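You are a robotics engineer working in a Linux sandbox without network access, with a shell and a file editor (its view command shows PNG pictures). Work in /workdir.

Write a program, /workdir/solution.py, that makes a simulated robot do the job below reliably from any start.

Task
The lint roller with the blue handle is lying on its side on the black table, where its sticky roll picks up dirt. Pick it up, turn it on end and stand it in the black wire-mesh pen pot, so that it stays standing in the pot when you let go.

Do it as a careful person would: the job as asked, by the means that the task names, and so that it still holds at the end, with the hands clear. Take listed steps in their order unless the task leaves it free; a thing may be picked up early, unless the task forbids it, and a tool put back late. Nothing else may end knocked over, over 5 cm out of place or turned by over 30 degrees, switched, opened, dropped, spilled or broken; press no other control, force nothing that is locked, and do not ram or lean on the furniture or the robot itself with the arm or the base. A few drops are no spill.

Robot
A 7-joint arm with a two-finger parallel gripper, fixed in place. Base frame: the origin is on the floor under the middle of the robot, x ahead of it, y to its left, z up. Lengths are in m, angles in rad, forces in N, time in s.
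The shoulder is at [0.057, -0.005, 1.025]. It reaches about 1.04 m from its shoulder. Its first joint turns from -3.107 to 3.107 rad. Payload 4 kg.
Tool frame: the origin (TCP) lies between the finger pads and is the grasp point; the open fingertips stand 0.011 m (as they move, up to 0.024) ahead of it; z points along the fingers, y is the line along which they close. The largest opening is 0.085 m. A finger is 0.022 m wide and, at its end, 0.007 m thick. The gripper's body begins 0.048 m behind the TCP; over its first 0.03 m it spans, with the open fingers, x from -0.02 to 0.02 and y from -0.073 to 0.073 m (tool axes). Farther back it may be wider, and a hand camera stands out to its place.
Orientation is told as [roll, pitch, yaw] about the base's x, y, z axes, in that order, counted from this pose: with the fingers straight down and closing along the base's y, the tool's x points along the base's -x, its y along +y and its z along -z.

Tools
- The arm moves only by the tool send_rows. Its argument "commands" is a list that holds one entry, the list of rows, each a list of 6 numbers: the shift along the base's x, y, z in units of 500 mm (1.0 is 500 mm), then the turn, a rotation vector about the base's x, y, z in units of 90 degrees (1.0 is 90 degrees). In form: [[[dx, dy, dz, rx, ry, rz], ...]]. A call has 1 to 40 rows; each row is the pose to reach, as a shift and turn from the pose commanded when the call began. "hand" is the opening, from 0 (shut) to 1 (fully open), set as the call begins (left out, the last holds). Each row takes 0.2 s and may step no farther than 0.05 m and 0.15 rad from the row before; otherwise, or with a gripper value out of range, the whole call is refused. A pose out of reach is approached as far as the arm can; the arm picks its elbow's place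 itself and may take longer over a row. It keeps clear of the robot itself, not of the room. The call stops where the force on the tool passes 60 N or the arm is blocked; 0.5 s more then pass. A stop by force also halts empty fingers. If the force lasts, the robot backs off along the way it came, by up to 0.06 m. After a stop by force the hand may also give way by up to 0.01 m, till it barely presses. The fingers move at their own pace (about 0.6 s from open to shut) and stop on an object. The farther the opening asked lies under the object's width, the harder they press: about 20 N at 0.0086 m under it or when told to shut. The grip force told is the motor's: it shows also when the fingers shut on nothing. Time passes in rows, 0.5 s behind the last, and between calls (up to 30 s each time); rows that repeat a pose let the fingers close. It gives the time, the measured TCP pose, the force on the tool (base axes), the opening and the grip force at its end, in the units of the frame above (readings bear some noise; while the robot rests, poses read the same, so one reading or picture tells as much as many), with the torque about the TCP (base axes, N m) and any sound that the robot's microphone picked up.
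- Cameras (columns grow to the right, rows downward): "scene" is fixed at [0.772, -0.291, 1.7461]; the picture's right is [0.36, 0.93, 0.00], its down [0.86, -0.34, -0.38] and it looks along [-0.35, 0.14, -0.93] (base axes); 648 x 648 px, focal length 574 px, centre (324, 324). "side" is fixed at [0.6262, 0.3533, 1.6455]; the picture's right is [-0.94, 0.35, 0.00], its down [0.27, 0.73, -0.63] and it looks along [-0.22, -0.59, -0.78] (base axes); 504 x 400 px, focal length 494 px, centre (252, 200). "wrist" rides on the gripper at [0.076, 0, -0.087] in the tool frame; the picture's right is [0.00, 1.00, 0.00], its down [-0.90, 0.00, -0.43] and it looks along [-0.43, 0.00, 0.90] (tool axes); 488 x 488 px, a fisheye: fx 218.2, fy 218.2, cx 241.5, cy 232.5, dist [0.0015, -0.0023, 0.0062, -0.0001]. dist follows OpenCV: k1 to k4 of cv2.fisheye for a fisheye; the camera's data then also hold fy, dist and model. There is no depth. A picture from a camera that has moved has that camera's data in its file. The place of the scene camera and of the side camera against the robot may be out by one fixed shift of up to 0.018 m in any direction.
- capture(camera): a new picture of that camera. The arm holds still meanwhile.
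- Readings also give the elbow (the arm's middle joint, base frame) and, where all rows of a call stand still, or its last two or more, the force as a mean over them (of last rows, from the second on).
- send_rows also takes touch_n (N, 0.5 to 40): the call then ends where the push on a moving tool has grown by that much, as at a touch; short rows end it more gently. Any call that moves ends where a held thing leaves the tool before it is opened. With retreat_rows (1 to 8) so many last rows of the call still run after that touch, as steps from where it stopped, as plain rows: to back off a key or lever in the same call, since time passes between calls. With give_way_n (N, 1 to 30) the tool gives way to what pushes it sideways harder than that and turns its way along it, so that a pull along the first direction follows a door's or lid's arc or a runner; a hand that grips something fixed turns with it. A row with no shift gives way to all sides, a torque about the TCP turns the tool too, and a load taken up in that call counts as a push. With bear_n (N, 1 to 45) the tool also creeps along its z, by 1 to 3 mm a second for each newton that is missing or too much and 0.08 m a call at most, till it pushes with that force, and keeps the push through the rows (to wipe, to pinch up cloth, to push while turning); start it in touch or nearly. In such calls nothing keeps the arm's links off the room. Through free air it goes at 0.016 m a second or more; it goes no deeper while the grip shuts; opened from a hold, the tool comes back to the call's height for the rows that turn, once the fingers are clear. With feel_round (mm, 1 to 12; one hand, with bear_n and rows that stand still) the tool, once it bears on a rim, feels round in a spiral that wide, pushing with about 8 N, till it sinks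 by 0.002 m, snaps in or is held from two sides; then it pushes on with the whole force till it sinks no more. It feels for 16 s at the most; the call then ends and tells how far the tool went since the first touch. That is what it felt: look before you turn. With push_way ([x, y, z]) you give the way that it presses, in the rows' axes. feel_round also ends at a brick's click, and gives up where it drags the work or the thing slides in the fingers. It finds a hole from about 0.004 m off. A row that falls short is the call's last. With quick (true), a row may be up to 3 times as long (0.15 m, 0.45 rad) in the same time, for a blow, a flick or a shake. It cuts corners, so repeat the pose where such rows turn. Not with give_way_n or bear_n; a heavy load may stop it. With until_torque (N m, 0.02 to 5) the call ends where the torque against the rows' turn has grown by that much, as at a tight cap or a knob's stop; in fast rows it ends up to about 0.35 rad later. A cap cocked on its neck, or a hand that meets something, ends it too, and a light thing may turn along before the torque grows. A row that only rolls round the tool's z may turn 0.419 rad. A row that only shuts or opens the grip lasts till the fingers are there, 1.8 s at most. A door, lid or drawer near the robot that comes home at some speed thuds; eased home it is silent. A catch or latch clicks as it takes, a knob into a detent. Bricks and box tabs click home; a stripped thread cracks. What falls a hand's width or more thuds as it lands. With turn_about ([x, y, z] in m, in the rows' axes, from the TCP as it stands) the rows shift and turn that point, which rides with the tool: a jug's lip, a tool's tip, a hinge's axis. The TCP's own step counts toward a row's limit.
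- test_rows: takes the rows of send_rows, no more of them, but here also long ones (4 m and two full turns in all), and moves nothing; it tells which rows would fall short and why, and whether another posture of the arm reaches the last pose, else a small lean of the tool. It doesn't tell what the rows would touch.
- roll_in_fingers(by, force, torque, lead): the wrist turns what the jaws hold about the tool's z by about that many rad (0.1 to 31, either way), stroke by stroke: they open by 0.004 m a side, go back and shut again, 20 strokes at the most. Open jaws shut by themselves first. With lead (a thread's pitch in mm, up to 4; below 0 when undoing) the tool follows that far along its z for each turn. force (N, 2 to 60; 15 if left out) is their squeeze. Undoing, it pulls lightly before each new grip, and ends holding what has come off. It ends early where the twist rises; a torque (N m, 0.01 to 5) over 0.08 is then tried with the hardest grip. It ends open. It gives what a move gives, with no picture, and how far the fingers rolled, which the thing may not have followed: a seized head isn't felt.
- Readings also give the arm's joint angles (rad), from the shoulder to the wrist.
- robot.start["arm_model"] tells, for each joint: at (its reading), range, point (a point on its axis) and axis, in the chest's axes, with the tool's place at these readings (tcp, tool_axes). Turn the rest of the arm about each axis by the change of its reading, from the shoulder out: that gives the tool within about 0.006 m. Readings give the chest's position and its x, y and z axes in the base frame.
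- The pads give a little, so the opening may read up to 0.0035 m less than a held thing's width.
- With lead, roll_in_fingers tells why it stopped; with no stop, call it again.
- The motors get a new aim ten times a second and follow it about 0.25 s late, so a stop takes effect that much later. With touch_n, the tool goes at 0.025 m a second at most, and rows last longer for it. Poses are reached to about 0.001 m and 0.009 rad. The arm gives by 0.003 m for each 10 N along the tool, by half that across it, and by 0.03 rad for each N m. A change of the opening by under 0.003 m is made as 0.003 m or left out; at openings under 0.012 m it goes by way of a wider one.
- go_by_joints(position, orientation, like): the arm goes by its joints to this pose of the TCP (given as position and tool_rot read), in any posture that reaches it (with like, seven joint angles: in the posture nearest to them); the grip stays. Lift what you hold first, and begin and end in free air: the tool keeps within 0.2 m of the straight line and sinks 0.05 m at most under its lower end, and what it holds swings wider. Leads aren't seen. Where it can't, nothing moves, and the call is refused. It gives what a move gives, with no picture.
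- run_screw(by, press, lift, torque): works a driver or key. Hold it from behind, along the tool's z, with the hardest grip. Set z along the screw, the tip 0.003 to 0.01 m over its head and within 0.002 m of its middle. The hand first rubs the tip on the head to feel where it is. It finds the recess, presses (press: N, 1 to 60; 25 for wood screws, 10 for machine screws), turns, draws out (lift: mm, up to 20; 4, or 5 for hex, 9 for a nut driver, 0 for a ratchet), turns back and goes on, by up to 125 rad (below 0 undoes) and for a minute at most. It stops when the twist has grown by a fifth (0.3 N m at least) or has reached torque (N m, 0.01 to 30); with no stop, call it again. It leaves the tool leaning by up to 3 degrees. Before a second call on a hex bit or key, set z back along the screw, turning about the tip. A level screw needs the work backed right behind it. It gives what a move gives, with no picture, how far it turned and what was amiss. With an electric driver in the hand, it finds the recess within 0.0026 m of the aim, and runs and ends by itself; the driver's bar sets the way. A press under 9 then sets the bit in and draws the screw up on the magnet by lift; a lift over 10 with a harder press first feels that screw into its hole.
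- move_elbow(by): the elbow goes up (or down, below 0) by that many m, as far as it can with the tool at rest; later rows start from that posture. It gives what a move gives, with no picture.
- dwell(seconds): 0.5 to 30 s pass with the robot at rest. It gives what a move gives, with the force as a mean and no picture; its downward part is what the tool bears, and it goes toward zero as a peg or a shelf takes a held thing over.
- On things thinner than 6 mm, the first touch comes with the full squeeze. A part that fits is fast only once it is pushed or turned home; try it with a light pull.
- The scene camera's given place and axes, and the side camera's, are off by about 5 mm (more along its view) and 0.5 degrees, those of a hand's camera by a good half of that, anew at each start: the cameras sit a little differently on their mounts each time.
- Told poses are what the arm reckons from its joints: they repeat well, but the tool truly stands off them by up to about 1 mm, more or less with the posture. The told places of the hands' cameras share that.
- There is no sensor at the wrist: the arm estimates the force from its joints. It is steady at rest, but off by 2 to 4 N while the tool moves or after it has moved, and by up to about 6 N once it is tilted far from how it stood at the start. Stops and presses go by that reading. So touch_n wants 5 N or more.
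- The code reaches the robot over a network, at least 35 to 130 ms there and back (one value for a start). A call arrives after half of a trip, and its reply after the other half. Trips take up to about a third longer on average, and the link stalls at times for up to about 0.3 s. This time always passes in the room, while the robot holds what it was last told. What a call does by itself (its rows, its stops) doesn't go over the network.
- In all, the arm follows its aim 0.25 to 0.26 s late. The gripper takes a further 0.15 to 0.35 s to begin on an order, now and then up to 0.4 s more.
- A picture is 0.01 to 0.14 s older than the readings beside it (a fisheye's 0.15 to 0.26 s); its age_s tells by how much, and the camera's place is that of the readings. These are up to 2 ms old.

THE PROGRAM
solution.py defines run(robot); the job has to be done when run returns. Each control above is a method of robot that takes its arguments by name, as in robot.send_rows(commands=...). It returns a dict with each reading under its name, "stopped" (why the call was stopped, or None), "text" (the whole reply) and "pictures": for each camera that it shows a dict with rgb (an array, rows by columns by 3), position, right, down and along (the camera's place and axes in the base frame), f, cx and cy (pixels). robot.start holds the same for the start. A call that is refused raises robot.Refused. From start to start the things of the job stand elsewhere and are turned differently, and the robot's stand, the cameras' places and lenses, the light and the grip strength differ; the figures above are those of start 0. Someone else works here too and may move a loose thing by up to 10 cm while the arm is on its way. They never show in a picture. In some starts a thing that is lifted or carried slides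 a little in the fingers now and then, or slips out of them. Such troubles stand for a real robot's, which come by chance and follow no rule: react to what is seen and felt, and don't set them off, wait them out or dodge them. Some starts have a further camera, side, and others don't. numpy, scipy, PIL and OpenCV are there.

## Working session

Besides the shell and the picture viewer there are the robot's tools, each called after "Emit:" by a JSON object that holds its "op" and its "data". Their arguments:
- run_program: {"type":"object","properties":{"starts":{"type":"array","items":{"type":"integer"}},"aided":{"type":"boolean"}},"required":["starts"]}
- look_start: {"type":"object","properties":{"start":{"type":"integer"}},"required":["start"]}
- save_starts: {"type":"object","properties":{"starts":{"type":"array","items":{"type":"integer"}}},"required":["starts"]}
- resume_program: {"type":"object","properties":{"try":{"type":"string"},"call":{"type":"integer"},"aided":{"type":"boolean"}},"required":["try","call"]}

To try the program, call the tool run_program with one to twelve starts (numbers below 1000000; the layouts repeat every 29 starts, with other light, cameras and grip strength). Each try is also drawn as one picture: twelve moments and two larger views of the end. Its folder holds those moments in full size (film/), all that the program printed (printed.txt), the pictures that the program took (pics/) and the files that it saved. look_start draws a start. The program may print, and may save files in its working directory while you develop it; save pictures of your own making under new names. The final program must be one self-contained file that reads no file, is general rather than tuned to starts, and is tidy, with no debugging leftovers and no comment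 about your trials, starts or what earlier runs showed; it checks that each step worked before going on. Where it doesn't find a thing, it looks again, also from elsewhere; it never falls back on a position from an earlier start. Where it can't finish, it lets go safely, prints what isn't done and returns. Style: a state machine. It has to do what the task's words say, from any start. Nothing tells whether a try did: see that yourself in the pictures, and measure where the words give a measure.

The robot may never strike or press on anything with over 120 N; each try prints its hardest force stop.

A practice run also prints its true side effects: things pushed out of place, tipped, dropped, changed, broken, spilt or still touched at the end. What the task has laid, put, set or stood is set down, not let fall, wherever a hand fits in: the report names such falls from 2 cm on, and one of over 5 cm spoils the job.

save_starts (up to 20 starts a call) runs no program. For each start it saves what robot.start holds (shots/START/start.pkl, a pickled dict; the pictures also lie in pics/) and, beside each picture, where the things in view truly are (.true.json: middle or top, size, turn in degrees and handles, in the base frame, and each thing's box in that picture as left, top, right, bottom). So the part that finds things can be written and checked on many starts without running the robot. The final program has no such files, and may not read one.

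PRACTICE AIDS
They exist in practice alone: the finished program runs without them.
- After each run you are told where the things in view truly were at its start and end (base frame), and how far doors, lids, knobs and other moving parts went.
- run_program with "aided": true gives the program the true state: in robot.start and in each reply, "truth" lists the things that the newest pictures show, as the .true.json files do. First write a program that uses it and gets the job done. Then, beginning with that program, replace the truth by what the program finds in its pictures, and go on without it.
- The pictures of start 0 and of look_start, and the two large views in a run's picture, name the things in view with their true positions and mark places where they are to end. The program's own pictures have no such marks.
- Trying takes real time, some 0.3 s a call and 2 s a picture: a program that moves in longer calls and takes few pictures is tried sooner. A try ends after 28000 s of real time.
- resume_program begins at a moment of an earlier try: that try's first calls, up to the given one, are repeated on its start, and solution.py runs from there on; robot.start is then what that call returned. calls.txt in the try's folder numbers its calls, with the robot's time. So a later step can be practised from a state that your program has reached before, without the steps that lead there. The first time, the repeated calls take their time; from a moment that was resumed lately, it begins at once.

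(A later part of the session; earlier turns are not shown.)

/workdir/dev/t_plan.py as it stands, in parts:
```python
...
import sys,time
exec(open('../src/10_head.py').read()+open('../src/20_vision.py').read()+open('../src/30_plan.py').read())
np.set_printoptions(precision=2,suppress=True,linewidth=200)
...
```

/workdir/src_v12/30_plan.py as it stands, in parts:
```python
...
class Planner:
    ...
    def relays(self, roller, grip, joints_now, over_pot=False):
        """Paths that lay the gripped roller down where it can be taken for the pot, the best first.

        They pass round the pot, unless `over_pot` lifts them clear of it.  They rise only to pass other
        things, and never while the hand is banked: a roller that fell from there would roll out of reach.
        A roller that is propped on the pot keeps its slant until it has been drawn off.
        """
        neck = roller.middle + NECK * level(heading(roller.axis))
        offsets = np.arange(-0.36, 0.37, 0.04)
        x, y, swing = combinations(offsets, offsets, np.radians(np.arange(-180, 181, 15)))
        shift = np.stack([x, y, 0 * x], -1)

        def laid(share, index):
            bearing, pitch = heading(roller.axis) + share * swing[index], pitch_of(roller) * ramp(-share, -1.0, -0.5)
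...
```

View /workdir/runs/045_start1107/film.png

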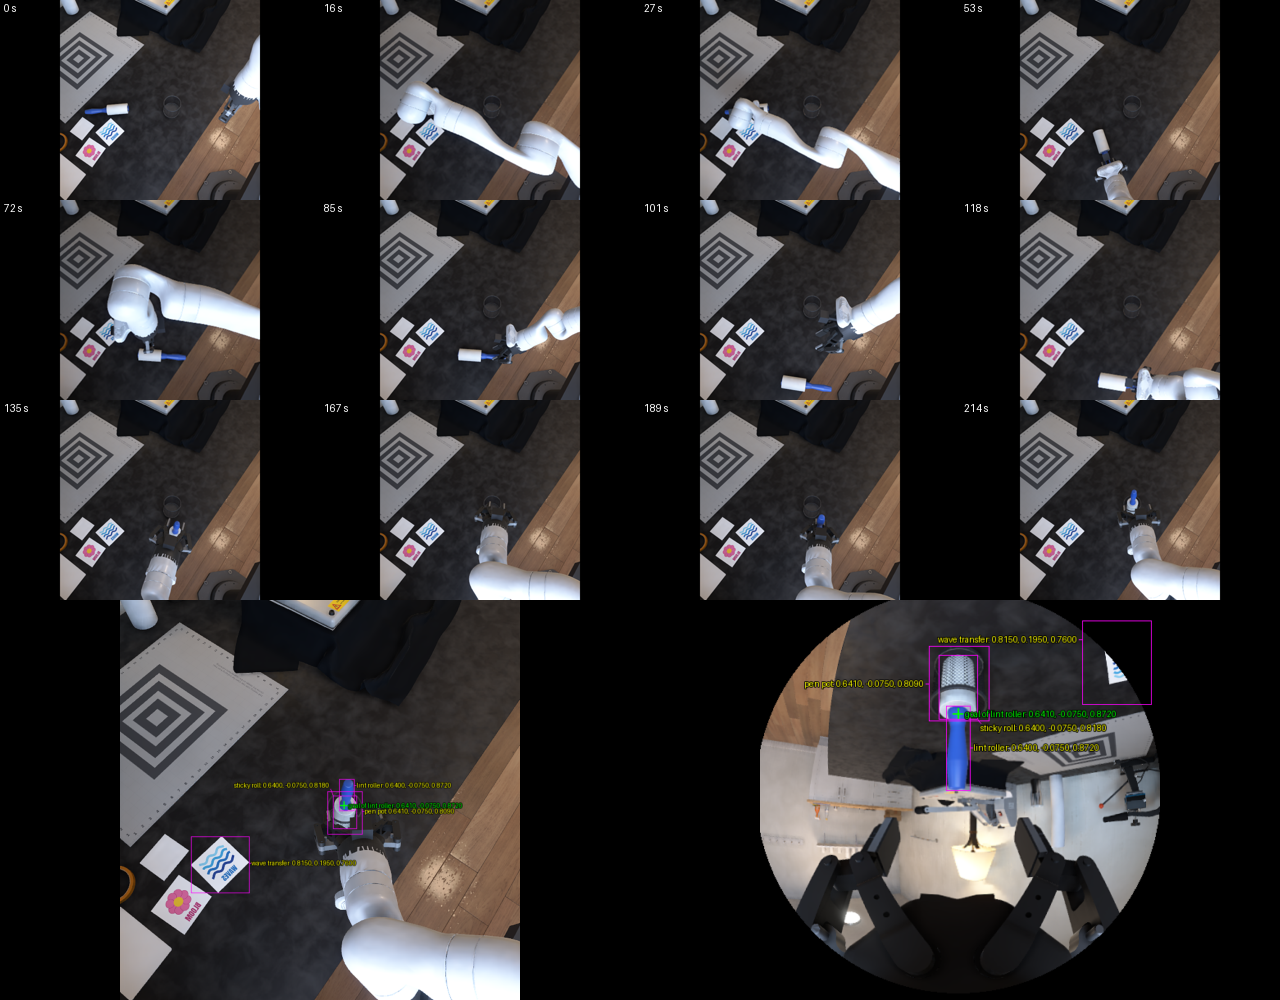

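```bash
cd /workdir && python - <<'EOF'
p='src/30_plan.py'; s=open(p).read()
old='''        They pass round the pot, unless `over_pot` lifts them clear of it.  They rise only to pass other
        things, and never while the hand is banked: a roller that fell from there would roll out of reach.
'''
new='''        With `over_pot` they are lifted clear of the pot.  Else they go round it and rise only to pass other
        things, never while the hand is banked: a roller that fell from there could roll out of reach.
'''
assert old in s
open(p,'w').write(s.replace(old,new))
EOF
./build.sh && awk 'length>120' solution.py | wc -l && diff final_045.py solution.py; cp solution.py final_046.py; md5sum solution.py
```

```text
1510 solution.py
0
859,860c859,860
<         They pass round the pot, unless `over_pot` lifts them clear of it.  They rise only to pass other
<         things, and never while the hand is banked: a roller that fell from there would roll out of reach.
---
>         With `over_pot` they are lifted clear of the pot.  Else they go round it and rise only to pass other
>         things, never while the hand is banked: a roller that fell from there could roll out of reach.
baf638ea4d49c2b931f887eb9e9a9ebb  solution.py
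```

Emit:
{"op": "run_program", "data": {"starts": [390,391,392,393,394,395,396,397,398,399,400,401]}}

```text
start 390: the program ran to its end; ended at 65 s after 36 calls; force stops 0; side effects: none; picture: runs/046_start390/film.png
truly, at the start (base frame, m): lint roller middle [0.885, 0.154, 0.786], turned 42.0 degrees; pen pot middle [0.652, 0.118, 0.809], turned -28.0 degrees
truly, at the end (base frame, m): lint roller middle [0.651, 0.119, 0.872], turned 84.0 degrees; pen pot middle [0.652, 0.118, 0.809], turned -28.0 degrees; sticky roll middle [0.651, 0.119, 0.818], turned to 1.3 degrees (shut 0.0, open 360.0); wave transfer middle [0.765, 0.195, 0.76], its own corners [[0.72, 0.249, 0.76], [0.711, 0.15, 0.76], [0.81, 0.141, 0.76], [0.819, 0.24, 0.76]], 100% lying open; flower transfer middle [0.77, 0.32, 0.76], its own corners [[0.715, 0.364, 0.76], [0.726, 0.265, 0.76], [0.825, 0.276, 0.76], [0.814, 0.375, 0.76]], 100% lying open; blank fabric patch middle [0.885, 0.265, 0.761], its own corners [[0.842, 0.307, 0.761], [0.848, 0.217, 0.761], [0.928, 0.223, 0.761], [0.922, 0.313, 0.761]], 100% lying open; blank photo plate middle [0.8, 0.47, 0.761], turned -87.0 degrees
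truly, parts that move: sticky roll turns from 0 (shut) to 360 (open) degrees: 0 at the start, 0 to 1.3 on the way, 1.3 at the end
Done: the lint roller stands in the pen pot.

start 391: the program ran to its end; ended at 68 s after 36 calls; force stops 0; side effects: none; picture: runs/046_start391/film.png
truly, at the start (base frame, m): lint roller middle [0.762, -0.159, 0.786], turned 24.0 degrees; pen pot middle [0.449, -0.119, 0.809], turned 127.0 degrees
truly, at the end (base frame, m): lint roller middle [0.448, -0.121, 0.872], turned -167.0 degrees; pen pot middle [0.449, -0.119, 0.809], turned 127.0 degrees; sticky roll middle [0.448, -0.121, 0.818], turned to 0.4 degrees (shut 0.0, open 360.0); wave transfer middle [0.715, 0.195, 0.76], its own corners [[0.67, 0.249, 0.76], [0.661, 0.149, 0.76], [0.76, 0.141, 0.76], [0.769, 0.24, 0.76]], 100% lying open
truly, parts that move: sticky roll turns from 0 (shut) to 360 (open) degrees: 0 at the start, 0 to 0.7 on the way, 0.4 at the end
Done: the lint roller stands in the pen pot.

start 392: the program ran to its end; ended at 77 s after 43 calls; force stops 0; side effects: none; picture: runs/046_start392/film.png
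truly, at the start (base frame, m): lint roller middle [0.715, 0.214, 0.786], turned 75.0 degrees; pen pot middle [0.263, 0.228, 0.809], turned 70.0 degrees
truly, at the end (base frame, m): lint roller middle [0.262, 0.232, 0.872], turned -78.0 degrees; pen pot middle [0.263, 0.228, 0.809], turned 70.0 degrees; sticky roll middle [0.262, 0.232, 0.818], turned to -3.8 degrees (shut 0.0, open 360.0); wave transfer middle [0.565, 0.345, 0.76], its own corners [[0.52, 0.399, 0.76], [0.511, 0.299, 0.76], [0.611, 0.291, 0.76], [0.619, 0.39, 0.76]], 100% lying open
truly, parts that move: sticky roll turns from 0 (shut) to 360 (open) degrees: 0 at the start, -3.9 to 0 on the way, -3.8 at the end
Done: the lint roller stands in the pen pot.

start 393: the program ran to its end; ended at 105 s after 56 calls; force stops 0; side effects: none; picture: runs/046_start393/film.png
truly, at the start (base frame, m): lint roller middle [0.776, 0.04, 0.786], turned 179.0 degrees; pen pot middle [0.605, 0.188, 0.809], turned 174.0 degrees
truly, at the end (base frame, m): lint roller middle [0.606, 0.19, 0.872], turned -106.0 degrees; pen pot middle [0.605, 0.188, 0.809], turned 174.0 degrees; sticky roll middle [0.606, 0.19, 0.818], turned to -0.7 degrees (shut 0.0, open 360.0); wave transfer middle [0.765, 0.195, 0.76], its own corners [[0.72, 0.249, 0.76], [0.711, 0.149, 0.76], [0.81, 0.141, 0.76], [0.819, 0.24, 0.76]], 100% lying open; flower transfer middle [0.77, 0.32, 0.76], its own corners [[0.715, 0.364, 0.76], [0.726, 0.265, 0.76], [0.825, 0.275, 0.76], [0.815, 0.375, 0.76]], 100% lying open; blank fabric patch middle [0.885, 0.265, 0.761], its own corners [[0.842, 0.307, 0.761], [0.848, 0.217, 0.761], [0.928, 0.223, 0.761], [0.922, 0.312, 0.761]], 100% lying open
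truly, parts that move: sticky roll turns from 0 (shut) to 360 (open) degrees: 0 at the start, -1.3 to 0 on the way, -0.7 at the end
Done: the lint roller stands in the pen pot.

start 394: the program ran to its end; ended at 72 s after 37 calls; force stops 0; side effects: none; picture: runs/046_start394/film.png
truly, at the start (base frame, m): lint roller middle [0.687, -0.063, 0.786], turned -92.0 degrees; pen pot middle [0.478, -0.008, 0.809], turned 115.0 degrees
truly, at the end (base frame, m): lint roller middle [0.477, -0.003, 0.872], turned -89.0 degrees; pen pot middle [0.478, -0.008, 0.809], turned 115.0 degrees; sticky roll middle [0.477, -0.003, 0.818], turned to 1.2 degrees (shut 0.0, open 360.0)
truly, parts that move: sticky roll turns from 0 (shut) to 360 (open) degrees: 0 at the start, 0 to 1.2 on the way, 1.2 at the end
Done: the lint roller stands in the pen pot.

start 395: the program ran to its end; ended at 74 s after 38 calls; force stops 0; side effects: none; picture: runs/046_start395/film.png
truly, at the start (base frame, m): lint roller middle [0.765, -0.158, 0.786], turned 73.0 degrees; pen pot middle [0.508, -0.029, 0.809], turned -173.0 degrees
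truly, at the end (base frame, m): lint roller middle [0.507, -0.03, 0.872], turned -99.0 degrees; pen pot middle [0.508, -0.029, 0.809], turned -173.0 degrees; sticky roll middle [0.507, -0.03, 0.818], turned to -0.2 degrees (shut 0.0, open 360.0); wave transfer middle [0.815, 0.195, 0.76], its own corners [[0.77, 0.249, 0.76], [0.761, 0.149, 0.76], [0.86, 0.141, 0.76], [0.869, 0.24, 0.76]], 100% lying open
truly, parts that move: sticky roll turns from 0 (shut) to 360 (open) degrees: 0 at the start, -0.2 to 0.5 on the way, -0.2 at the end
Done: the lint roller stands in the pen pot.

start 396: the program ran to its end; ended at 157 s after 98 calls; force stops 0; side effects: none; picture: runs/046_start396/film.png
truly, at the start (base frame, m): lint roller middle [0.712, -0.289, 0.786], turned -149.0 degrees; pen pot middle [0.551, -0.047, 0.809], turned 25.0 degrees; wave transfer middle [0.765, 0.095, 0.76], its own corners [[0.72, 0.149, 0.76], [0.711, 0.05, 0.76], [0.81, 0.041, 0.76], [0.819, 0.14, 0.76]], 100% lying open
truly, at the end (base frame, m): lint roller middle [0.552, -0.045, 0.872], turned -127.0 degrees; pen pot middle [0.551, -0.047, 0.809], turned 25.0 degrees; sticky roll middle [0.552, -0.045, 0.818], turned to -0.2 degrees (shut 0.0, open 360.0); wave transfer middle [0.765, 0.095, 0.76], its own corners [[0.72, 0.149, 0.76], [0.711, 0.05, 0.76], [0.81, 0.041, 0.76], [0.819, 0.14, 0.76]], 100% lying open
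truly, parts that move: sticky roll turns from 0 (shut) to 360 (open) degrees: 0 at the start, -4 to 3.2 on the way, -0.2 at the end
Done: the lint roller stands in the pen pot.

start 397: the program ran to its end; ended at 104 s after 59 calls; force stops 0; side effects: none; picture: runs/046_start397/film.png
truly, at the start (base frame, m): lint roller middle [0.859, -0.053, 0.786], turned 131.0 degrees; pen pot middle [0.681, -0.099, 0.809], turned 130.0 degrees
truly, at the end (base frame, m): lint roller middle [0.68, -0.098, 0.872], turned -64.0 degrees; pen pot middle [0.681, -0.099, 0.809], turned 130.0 degrees; sticky roll middle [0.68, -0.098, 0.818], turned to -1.9 degrees (shut 0.0, open 360.0); wave transfer middle [0.815, 0.195, 0.76], its own corners [[0.77, 0.249, 0.76], [0.761, 0.149, 0.76], [0.86, 0.141, 0.76], [0.869, 0.24, 0.76]], 100% lying open
truly, parts that move: sticky roll turns from 0 (shut) to 360 (open) degrees: 0 at the start, -1.9 to 0.3 on the way, -1.9 at the end
Done: the lint roller stands in the pen pot.

start 398: the program ran to its end; ended at 116 s after 80 calls; force stops 0; side effects: none; picture: runs/046_start398/film.png
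truly, at the start (base frame, m): lint roller middle [0.733, -0.159, 0.786], turned 145.0 degrees; pen pot middle [0.483, -0.066, 0.809], turned -92.0 degrees
truly, at the end (base frame, m): lint roller middle [0.481, -0.071, 0.872], turned 13.0 degrees; pen pot middle [0.483, -0.066, 0.809], turned -92.0 degrees; sticky roll middle [0.481, -0.071, 0.818], turned to 0.4 degrees (shut 0.0, open 360.0); wave transfer middle [0.815, 0.195, 0.76], its own corners [[0.77, 0.249, 0.76], [0.761, 0.149, 0.76], [0.86, 0.141, 0.76], [0.869, 0.24, 0.76]], 100% lying open
truly, parts that move: sticky roll turns from 0 (shut) to 360 (open) degrees: 0 at the start, -0.7 to 1.1 on the way, 0.4 at the end
Done: the lint roller stands in the pen pot.

start 399: the program ran to its end; ended at 143 s after 85 calls; force stops 0; side effects: none; picture: runs/046_start399/film.png
truly, at the start (base frame, m): lint roller middle [0.859, -0.118, 0.786], turned -105.0 degrees; pen pot middle [0.591, -0.022, 0.809], turned 108.0 degrees
truly, at the end (base frame, m): lint roller middle [0.59, -0.021, 0.872], turned -80.0 degrees; pen pot middle [0.591, -0.022, 0.809], turned 108.0 degrees; sticky roll middle [0.59, -0.021, 0.818], turned to -8.9 degrees (shut 0.0, open 360.0)
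truly, parts that move: sticky roll turns from 0 (shut) to 360 (open) degrees: 0 at the start, -8.9 to 13 on the way, -8.9 at the end
Done: the lint roller stands in the pen pot.

start 400: the program ran to its end; ended at 155 s after 106 calls; force stops 0; side effects: none; picture: runs/046_start400/film.png
truly, at the start (base frame, m): lint roller middle [0.774, -0.059, 0.786], turned 18.0 degrees; pen pot middle [0.702, 0.212, 0.809], turned 95.0 degrees
truly, at the end (base frame, m): lint roller middle [0.701, 0.211, 0.872], turned -142.0 degrees; pen pot middle [0.702, 0.212, 0.809], turned 95.0 degrees; sticky roll middle [0.701, 0.211, 0.818], turned to 43.8 degrees (shut 0.0, open 360.0); wave transfer middle [0.815, 0.195, 0.76], its own corners [[0.77, 0.249, 0.76], [0.761, 0.149, 0.76], [0.86, 0.141, 0.76], [0.869, 0.24, 0.76]], 100% lying open; flower transfer middle [0.82, 0.32, 0.76], its own corners [[0.765, 0.364, 0.76], [0.776, 0.265, 0.76], [0.875, 0.275, 0.76], [0.865, 0.375, 0.76]], 100% lying open; blank fabric patch middle [0.935, 0.265, 0.761], its own corners [[0.892, 0.307, 0.761], [0.898, 0.217, 0.761], [0.978, 0.223, 0.761], [0.972, 0.312, 0.761]], 100% lying open
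truly, parts that move: sticky roll turns from 0 (shut) to 360 (open) degrees: 0 at the start, 0 to 46.3 on the way, 43.8 at the end
Done: the lint roller stands in the pen pot.

start 401: the program ran to its end; ended at 100 s after 57 calls; force stops 0; side effects: none; picture: runs/046_start401/film.png
truly, at the start (base frame, m): lint roller middle [0.604, 0.125, 0.786], turned 180.0 degrees; pen pot middle [0.432, 0.086, 0.809], turned 104.0 degrees
truly, at the end (base frame, m): lint roller middle [0.43, 0.088, 0.872], turned -54.0 degrees; pen pot middle [0.432, 0.086, 0.809], turned 104.0 degrees; sticky roll middle [0.43, 0.088, 0.818], turned to -1.3 degrees (shut 0.0, open 360.0); wave transfer middle [0.715, 0.195, 0.76], its own corners [[0.67, 0.249, 0.76], [0.661, 0.149, 0.76], [0.76, 0.141, 0.76], [0.769, 0.24, 0.76]], 100% lying open
truly, parts that move: sticky roll turns from 0 (shut) to 360 (open) degrees: 0 at the start, -1.3 to 0 on the way, -1.3 at the end
Done: the lint roller stands in the pen pot.
```

Emit:
{"op": "run_program", "data": {"starts": [402,403,404,405,406,407,408,409,410,411,412,413]}}

```text
start 402: the program ran to its end; ended at 66 s after 39 calls; force stops 0; side effects: none; picture: runs/047_start402/film.png
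truly, at the start (base frame, m): lint roller middle [0.739, 0.043, 0.786], turned 97.0 degrees; pen pot middle [0.51, 0.135, 0.809], turned -152.0 degrees; sticky roll middle [0.732, 0.096, 0.786], turned to 0.0 degrees (shut 0.0, open 360.0); wave transfer middle [0.765, 0.145, 0.76], its own corners [[0.72, 0.199, 0.76], [0.711, 0.099, 0.76], [0.81, 0.091, 0.76], [0.819, 0.19, 0.76]], 100% lying open; flower transfer middle [0.77, 0.27, 0.76], its own corners [[0.715, 0.314, 0.76], [0.726, 0.215, 0.76], [0.825, 0.225, 0.76], [0.815, 0.325, 0.76]], 100% lying open
truly, at the end (base frame, m): lint roller middle [0.51, 0.135, 0.872], turned -39.0 degrees; pen pot middle [0.51, 0.135, 0.809], turned -152.0 degrees; sticky roll middle [0.51, 0.135, 0.818], turned to 1.9 degrees (shut 0.0, open 360.0); wave transfer middle [0.765, 0.145, 0.76], its own corners [[0.72, 0.199, 0.76], [0.711, 0.099, 0.76], [0.81, 0.091, 0.76], [0.819, 0.19, 0.76]], 100% lying open
truly, parts that move: sticky roll turns from 0 (shut) to 360 (open) degrees: 0 at the start, -0.6 to 2.1 on the way, 1.9 at the end
Done: the lint roller stands in the pen pot.

start 403: the program ran to its end; ended at 75 s after 43 calls; force stops 0; side effects: none; picture: runs/047_start403/film.png
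truly, at the start (base frame, m): lint roller middle [0.794, 0.065, 0.786], turned 3.0 degrees; pen pot middle [0.58, -0.113, 0.809], turned -15.0 degrees
truly, at the end (base frame, m): lint roller middle [0.581, -0.116, 0.872], turned 91.0 degrees; pen pot middle [0.58, -0.113, 0.809], turned -15.0 degrees; sticky roll middle [0.581, -0.116, 0.818], turned to 1.5 degrees (shut 0.0, open 360.0); wave transfer middle [0.765, 0.145, 0.76], its own corners [[0.72, 0.199, 0.76], [0.711, 0.099, 0.76], [0.81, 0.091, 0.76], [0.819, 0.19, 0.76]], 100% lying open; flower transfer middle [0.77, 0.27, 0.76], its own corners [[0.715, 0.314, 0.76], [0.726, 0.215, 0.76], [0.825, 0.225, 0.76], [0.815, 0.325, 0.76]], 100% lying open
truly, parts that move: sticky roll turns from 0 (shut) to 360 (open) degrees: 0 at the start, 0 to 1.5 on the way, 1.5 at the end
Done: the lint roller stands in the pen pot.

start 404: the program ran to its end; ended at 92 s after 58 calls; force stops 0; side effects: none; picture: runs/047_start404/film.png
truly, at the start (base frame, m): lint roller middle [0.74, -0.182, 0.786], turned -89.0 degrees; pen pot middle [0.639, -0.092, 0.809], turned -167.0 degrees
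truly, at the end (base frame, m): lint roller middle [0.639, -0.091, 0.872], turned -3.0 degrees; pen pot middle [0.639, -0.092, 0.809], turned -167.0 degrees; sticky roll middle [0.639, -0.091, 0.818], turned to -0.6 degrees (shut 0.0, open 360.0)
truly, parts that move: sticky roll turns from 0 (shut) to 360 (open) degrees: 0 at the start, -1 to 0.2 on the way, -0.6 at the end
Done: the lint roller stands in the pen pot.

start 405: the program ran to its end; ended at 94 s after 58 calls; force stops 0; side effects: none; picture: runs/047_start405/film.png
truly, at the start (base frame, m): lint roller middle [0.796, -0.184, 0.786], turned 136.0 degrees; pen pot middle [0.55, -0.031, 0.809], turned 133.0 degrees
truly, at the end (base frame, m): lint roller middle [0.549, -0.031, 0.872], turned -83.0 degrees; pen pot middle [0.55, -0.031, 0.809], turned 133.0 degrees; sticky roll middle [0.549, -0.031, 0.818], turned to 0.3 degrees (shut 0.0, open 360.0); wave transfer middle [0.815, 0.145, 0.76], its own corners [[0.77, 0.199, 0.76], [0.761, 0.099, 0.76], [0.86, 0.091, 0.76], [0.869, 0.19, 0.76]], 100% lying open; flower transfer middle [0.82, 0.27, 0.76], its own corners [[0.765, 0.314, 0.76], [0.776, 0.215, 0.76], [0.875, 0.225, 0.76], [0.865, 0.325, 0.76]], 100% lying open
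truly, parts that move: sticky roll turns from 0 (shut) to 360 (open) degrees: 0 at the start, -0.8 to 0.8 on the way, 0.3 at the end
Done: the lint roller stands in the pen pot.

start 406: the program ran to its end; ended at 125 s after 83 calls; force stops 0; side effects: none; picture: runs/047_start406/film.png
truly, at the start (base frame, m): lint roller middle [0.753, -0.159, 0.786], turned 52.0 degrees; pen pot middle [0.446, -0.014, 0.809], turned -127.0 degrees
truly, at the end (base frame, m): lint roller middle [0.445, -0.017, 0.872], turned 78.0 degrees; pen pot middle [0.446, -0.014, 0.809], turned -127.0 degrees; sticky roll middle [0.445, -0.017, 0.818], turned to -4.8 degrees (shut 0.0, open 360.0); wave transfer middle [0.765, 0.145, 0.76], its own corners [[0.72, 0.199, 0.76], [0.711, 0.099, 0.76], [0.81, 0.091, 0.76], [0.819, 0.19, 0.76]], 100% lying open
truly, parts that move: sticky roll turns from 0 (shut) to 360 (open) degrees: 0 at the start, -6.4 to 0 on the way, -4.8 at the end
Done: the lint roller stands in the pen pot.

start 407: the program ran to its end; ended at 80 s after 61 calls; force stops 0; side effects: none; picture: runs/047_start407/film.png
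truly, at the start (base frame, m): lint roller middle [-0.041, -0.753, 0.786], turned -167.0 degrees; pen pot middle [0.201, -0.471, 0.809], turned -50.0 degrees
truly, at the end (base frame, m): lint roller middle [0.203, -0.47, 0.872], turned 58.0 degrees; pen pot middle [0.201, -0.471, 0.809], turned -50.0 degrees; sticky roll middle [0.203, -0.47, 0.818], turned to 9.1 degrees (shut 0.0, open 360.0); wave transfer middle [0.195, -0.615, 0.76], its own corners [[0.249, -0.57, 0.76], [0.15, -0.561, 0.76], [0.141, -0.66, 0.76], [0.24, -0.669, 0.76]], 100% lying open; flower transfer middle [0.32, -0.62, 0.76], its own corners [[0.364, -0.565, 0.76], [0.265, -0.576, 0.76], [0.276, -0.675, 0.76], [0.375, -0.664, 0.76]], 100% lying open; blank fabric patch middle [0.265, -0.735, 0.761], its own corners [[0.307, -0.692, 0.761], [0.217, -0.698, 0.761], [0.223, -0.778, 0.761], [0.313, -0.772, 0.761]], 100% lying open
truly, parts that move: sticky roll turns from 0 (shut) to 360 (open) degrees: 0.1 at the start, 0.1 to 9.1 on the way, 9.1 at the end
Done: the lint roller stands in the pen pot.

start 408: the program ran to its end; ended at 96 s after 60 calls; force stops 0; side effects: none; picture: runs/047_start408/film.png
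truly, at the start (base frame, m): lint roller middle [0.796, -0.168, 0.786], turned 126.0 degrees; pen pot middle [0.614, 0.098, 0.809], turned -71.0 degrees
truly, at the end (base frame, m): lint roller middle [0.612, 0.098, 0.872], turned 119.0 degrees; pen pot middle [0.614, 0.098, 0.809], turned -71.0 degrees; sticky roll middle [0.612, 0.098, 0.818], turned to 2.9 degrees (shut 0.0, open 360.0); wave transfer middle [0.765, 0.145, 0.76], its own corners [[0.72, 0.199, 0.76], [0.711, 0.099, 0.76], [0.81, 0.091, 0.76], [0.819, 0.19, 0.76]], 100% lying open; flower transfer middle [0.77, 0.27, 0.76], its own corners [[0.715, 0.314, 0.76], [0.726, 0.215, 0.76], [0.825, 0.225, 0.76], [0.815, 0.325, 0.76]], 100% lying open; blank fabric patch middle [0.885, 0.215, 0.761], its own corners [[0.842, 0.257, 0.761], [0.848, 0.167, 0.761], [0.928, 0.173, 0.761], [0.922, 0.262, 0.761]], 100% lying open
truly, parts that move: sticky roll turns from 0 (shut) to 360 (open) degrees: 0 at the start, 0 to 2.9 on the way, 2.9 at the end
Done: the lint roller stands in the pen pot.

start 409: the program ran to its end; ended at 213 s after 135 calls; force stops 0; side effects: none; picture: runs/047_start409/film.png
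truly, at the start (base frame, m): lint roller middle [0.718, 0.111, 0.786], turned 116.0 degrees; pen pot middle [0.299, 0.227, 0.809], turned -106.0 degrees; wave transfer middle [0.565, 0.345, 0.76], its own corners [[0.52, 0.399, 0.76], [0.511, 0.299, 0.76], [0.611, 0.291, 0.76], [0.619, 0.39, 0.76]], 100% lying open
truly, at the end (base frame, m): lint roller middle [0.291, 0.23, 0.872], turned 8.0 degrees; pen pot middle [0.294, 0.228, 0.809], turned -103.0 degrees; sticky roll middle [0.291, 0.23, 0.818], turned to 6.3 degrees (shut 0.0, open 360.0); wave transfer middle [0.565, 0.345, 0.76], its own corners [[0.52, 0.399, 0.76], [0.511, 0.299, 0.76], [0.611, 0.291, 0.76], [0.619, 0.39, 0.76]], 100% lying open; flower transfer middle [0.57, 0.47, 0.76], its own corners [[0.515, 0.514, 0.76], [0.526, 0.415, 0.76], [0.625, 0.425, 0.76], [0.615, 0.525, 0.76]], 100% lying open
truly, parts that move: sticky roll turns from 0 (shut) to 360 (open) degrees: 0 at the start, -17.1 to 6.3 on the way, 6.3 at the end
Done: the lint roller stands in the pen pot.

start 410: the program ran to its end; ended at 90 s after 55 calls; force stops 0; side effects: none; picture: runs/047_start410/film.png
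truly, at the start (base frame, m): lint roller middle [0.82, 0.087, 0.786], turned 104.0 degrees; pen pot middle [0.639, -0.111, 0.809], turned 13.0 degrees
truly, at the end (base frame, m): lint roller middle [0.638, -0.11, 0.872], turned -155.0 degrees; pen pot middle [0.639, -0.111, 0.809], turned 13.0 degrees; sticky roll middle [0.638, -0.11, 0.818], turned to -1.4 degrees (shut 0.0, open 360.0); wave transfer middle [0.765, 0.145, 0.76], its own corners [[0.72, 0.199, 0.76], [0.711, 0.099, 0.76], [0.81, 0.091, 0.76], [0.819, 0.19, 0.76]], 100% lying open; flower transfer middle [0.77, 0.27, 0.76], its own corners [[0.715, 0.314, 0.76], [0.726, 0.215, 0.76], [0.825, 0.225, 0.76], [0.815, 0.325, 0.76]], 100% lying open; blank fabric patch middle [0.885, 0.215, 0.761], its own corners [[0.842, 0.257, 0.761], [0.848, 0.167, 0.761], [0.928, 0.173, 0.761], [0.922, 0.262, 0.761]], 100% lying open
truly, parts that move: sticky roll turns from 0 (shut) to 360 (open) degrees: 0 at the start, -1.4 to 3.4 on the way, -1.4 at the end
Done: the lint roller stands in the pen pot.

start 411: the program ran to its end; ended at 132 s after 80 calls; force stops 0; side effects: none; picture: runs/047_start411/film.png
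truly, at the start (base frame, m): lint roller middle [0.894, 0.125, 0.786], turned -137.0 degrees; pen pot middle [0.641, -0.075, 0.809], turned -109.0 degrees
truly, at the end (base frame, m): lint roller middle [0.64, -0.074, 0.872], turned 20.0 degrees; pen pot middle [0.641, -0.075, 0.809], turned -109.0 degrees; sticky roll middle [0.64, -0.074, 0.818], turned to 19.0 degrees (shut 0.0, open 360.0)
truly, parts that move: sticky roll turns from 0 (shut) to 360 (open) degrees: 0 at the start, 0 to 19.1 on the way, 19 at the end
Done: the lint roller stands in the pen pot.

start 412: the program ran to its end; ended at 62 s after 38 calls; force stops 0; side effects: none; picture: runs/047_start412/film.png
truly, at the start (base frame, m): lint roller middle [0.765, 0.021, 0.786], turned 74.0 degrees; pen pot middle [0.592, -0.138, 0.809], turned 115.0 degrees
truly, at the end (base frame, m): lint roller middle [0.592, -0.139, 0.872], turned -130.0 degrees; pen pot middle [0.592, -0.138, 0.809], turned 115.0 degrees; sticky roll middle [0.592, -0.139, 0.818], turned to -1.6 degrees (shut 0.0, open 360.0); wave transfer middle [0.715, 0.145, 0.76], its own corners [[0.67, 0.199, 0.76], [0.661, 0.099, 0.76], [0.76, 0.091, 0.76], [0.769, 0.19, 0.76]], 100% lying open; flower transfer middle [0.72, 0.27, 0.76], its own corners [[0.665, 0.314, 0.76], [0.676, 0.215, 0.76], [0.775, 0.225, 0.76], [0.765, 0.325, 0.76]], 100% lying open
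truly, parts that move: sticky roll turns from 0 (shut) to 360 (open) degrees: 0 at the start, -2 to 0 on the way, -1.6 at the end
Done: the lint roller stands in the pen pot.

start 413: the program ran to its end; ended at 115 s after 76 calls; force stops 0; side effects: none; picture: runs/047_start413/film.png
truly, at the start (base frame, m): lint roller middle [0.865, -0.084, 0.786], turned 91.0 degrees; pen pot middle [0.475, -0.084, 0.809], turned -131.0 degrees
truly, at the end (base frame, m): lint roller middle [0.477, -0.083, 0.872], turned 81.0 degrees; pen pot middle [0.475, -0.084, 0.809], turned -131.0 degrees; sticky roll middle [0.477, -0.083, 0.818], turned to -1.1 degrees (shut 0.0, open 360.0); wave transfer middle [0.765, 0.145, 0.76], its own corners [[0.72, 0.199, 0.76], [0.711, 0.099, 0.76], [0.81, 0.091, 0.76], [0.819, 0.19, 0.76]], 100% lying open
truly, parts that move: sticky roll turns from 0 (shut) to 360 (open) degrees: 0 at the start, -9 to 0 on the way, -1.1 at the end
Done: the lint roller stands in the pen pot.
```

```bash
cd /workdir && md5sum solution.py final_046.py && python - <<'EOF'
import glob
for d in sorted(glob.glob('runs/04[67]_start*')):
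    c=[l.split()[3][:4] for l in open(d+'/calls.txt')]
    s=''.join({'send':'s','capt':'c','test':'t','go_b':'G','dwel':'D'}[x] for x in c)
    print(d[-3:],'dwell',s.count('D'),s if s.count('D')>1 or len(s)>62 else '')
EOF
ls runs/047_start409/pics | grep png | sed 's/.png//' | tr '\n' ' '
```

```text
baf638ea4d49c2b931f887eb9e9a9ebb  solution.py
baf638ea4d49c2b931f887eb9e9a9ebb  final_046.py
390 dwell 1 
391 dwell 1 
392 dwell 1 
393 dwell 1 
394 dwell 1 
395 dwell 1 
396 dwell 3 GtcscscsscssctssssscGtccssccsscscctssssDcccGtcsscsscsctsctssssDcccGtcsscsscsctscctsctsctscsscsssDc
397 dwell 1 
398 dwell 2 GtcscsccGtccssccssctssssscGtcssccsscsctssssDcccGtcssccsscsctscctsctsctscsscsssDc
399 dwell 2 GtcscscGtcssccssctssssscGtcccsscccsscsccctssssDcccGtcGtcsscsscsctssctsctsctscsscsssDc
400 dwell 4 GtcscscGtcssccsscscctssssDcccGtcssccsscscctssssDcccGtccssccsscscctssssDcccGtcssccsscsctsctsctsctscsscsssDc
401 dwell 1 
402 dwell 1 
403 dwell 1 
404 dwell 1 
405 dwell 1 
406 dwell 3 GtcscscGtcssccsscscctssssDcccGtcssccsscsctssssDcccGtcsscsscscctscctsctsctscsscsssDc
407 dwell 2 GtcscscccsscccsscssssDcccGtcccssccsscscctscctsctsctscsscsssDc
408 dwell 1 
409 dwell 3 GtcscsccssccssctssssscGtcssccsscscctssssDcccGtcsscsscsctssssDcccGtcssccsscsscssccsscssGtcssccssctssssscGtcssccsscsctsctsctsctscsscsssDc
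410 dwell 1 
411 dwell 2 GtcscsccGtccssccssctssssscGtcssccsscsctssssDcccGtcssccsscsctscctsctsctscsscsssDc
412 dwell 1 
413 dwell 2 GtcscsccssccssctssssscGtcssccsscsctssssDcccGtcsscsscscctscctsctsctscsscsssDc
000_scene 000_side 000_wrist 004_wrist 007_wrist 010_wrist 011_scene 014_wrist 015_scene 018_wrist 028_wrist 031_wrist 035_wrist 036_scene 039_wrist 042_wrist 043_scene 052_scene 053_side 054_wrist 057_wrist 061_wrist 065_wrist 067_wrist 077_scene 078_side 079_wrist 083_wrist 086_wrist 087_scene 090_wrist 094_wrist 098_wrist 099_scene 102_wrist 108_wrist 112_wrist 113_scene 116_wrist 125_wrist 129_wrist 132_wrist 133_scene 136_wrist 138_wrist 142_wrist 145_wrist 148_wrist 152_wrist 155_wrist 161_wrist 
```

View /workdir/runs/047_start409/film.png

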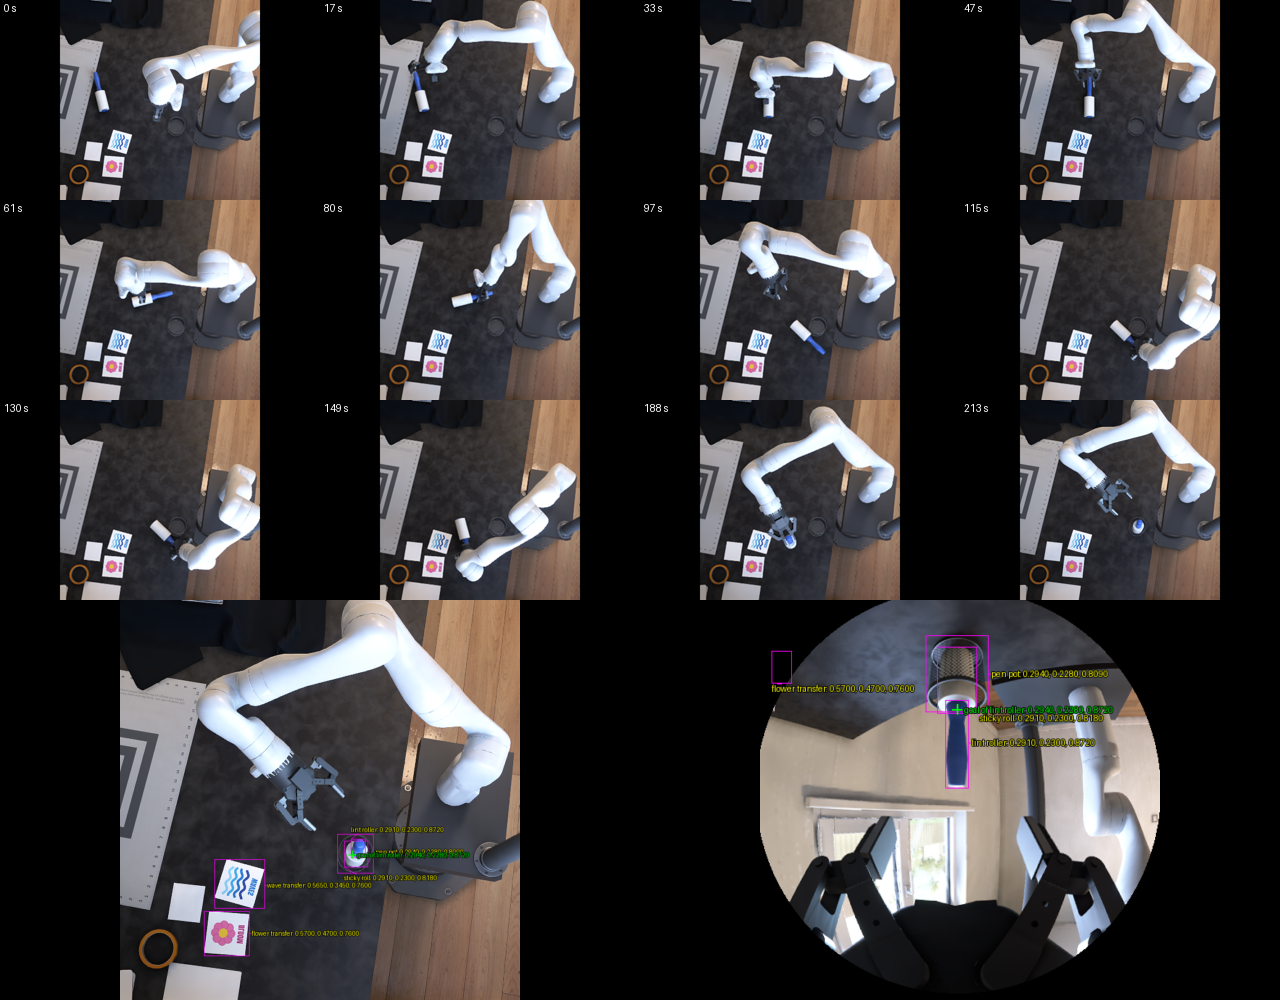

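```bash
cd /workdir && md5sum solution.py final_046.py && python3 -c "import ast;ast.parse(open('solution.py').read());print('parses')" && grep -nE "open\(|pickle|truth|imwrite|np\.load|np\.save|\.save\(" solution.py; for d in runs/046_* runs/047_*; do echo "$d: $(tail -n 1 $d/printed.txt)"; done
```

```text
baf638ea4d49c2b931f887eb9e9a9ebb  solution.py
baf638ea4d49c2b931f887eb9e9a9ebb  final_046.py
parses
runs/046_start390: Done: the lint roller stands in the pen pot.
runs/046_start391: Done: the lint roller stands in the pen pot.
runs/046_start392: Done: the lint roller stands in the pen pot.
runs/046_start393: Done: the lint roller stands in the pen pot.
runs/046_start394: Done: the lint roller stands in the pen pot.
runs/046_start395: Done: the lint roller stands in the pen pot.
runs/046_start396: Done: the lint roller stands in the pen pot.
runs/046_start397: Done: the lint roller stands in the pen pot.
runs/046_start398: Done: the lint roller stands in the pen pot.
runs/046_start399: Done: the lint roller stands in the pen pot.
runs/046_start400: Done: the lint roller stands in the pen pot.
runs/046_start401: Done: the lint roller stands in the pen pot.
runs/047_start402: Done: the lint roller stands in the pen pot.
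runs/047_start403: Done: the lint roller stands in the pen pot.
runs/047_start404: Done: the lint roller stands in the pen pot.
runs/047_start405: Done: the lint roller stands in the pen pot.
runs/047_start406: Done: the lint roller stands in the pen pot.
runs/047_start407: Done: the lint roller stands in the pen pot.
runs/047_start408: Done: the lint roller stands in the pen pot.
runs/047_start409: Done: the lint roller stands in the pen pot.
runs/047_start410: Done: the lint roller stands in the pen pot.
runs/047_start411: Done: the lint roller stands in the pen pot.
runs/047_start412: Done: the lint roller stands in the pen pot.
runs/047_start413: Done: the lint roller stands in the pen pot.
```

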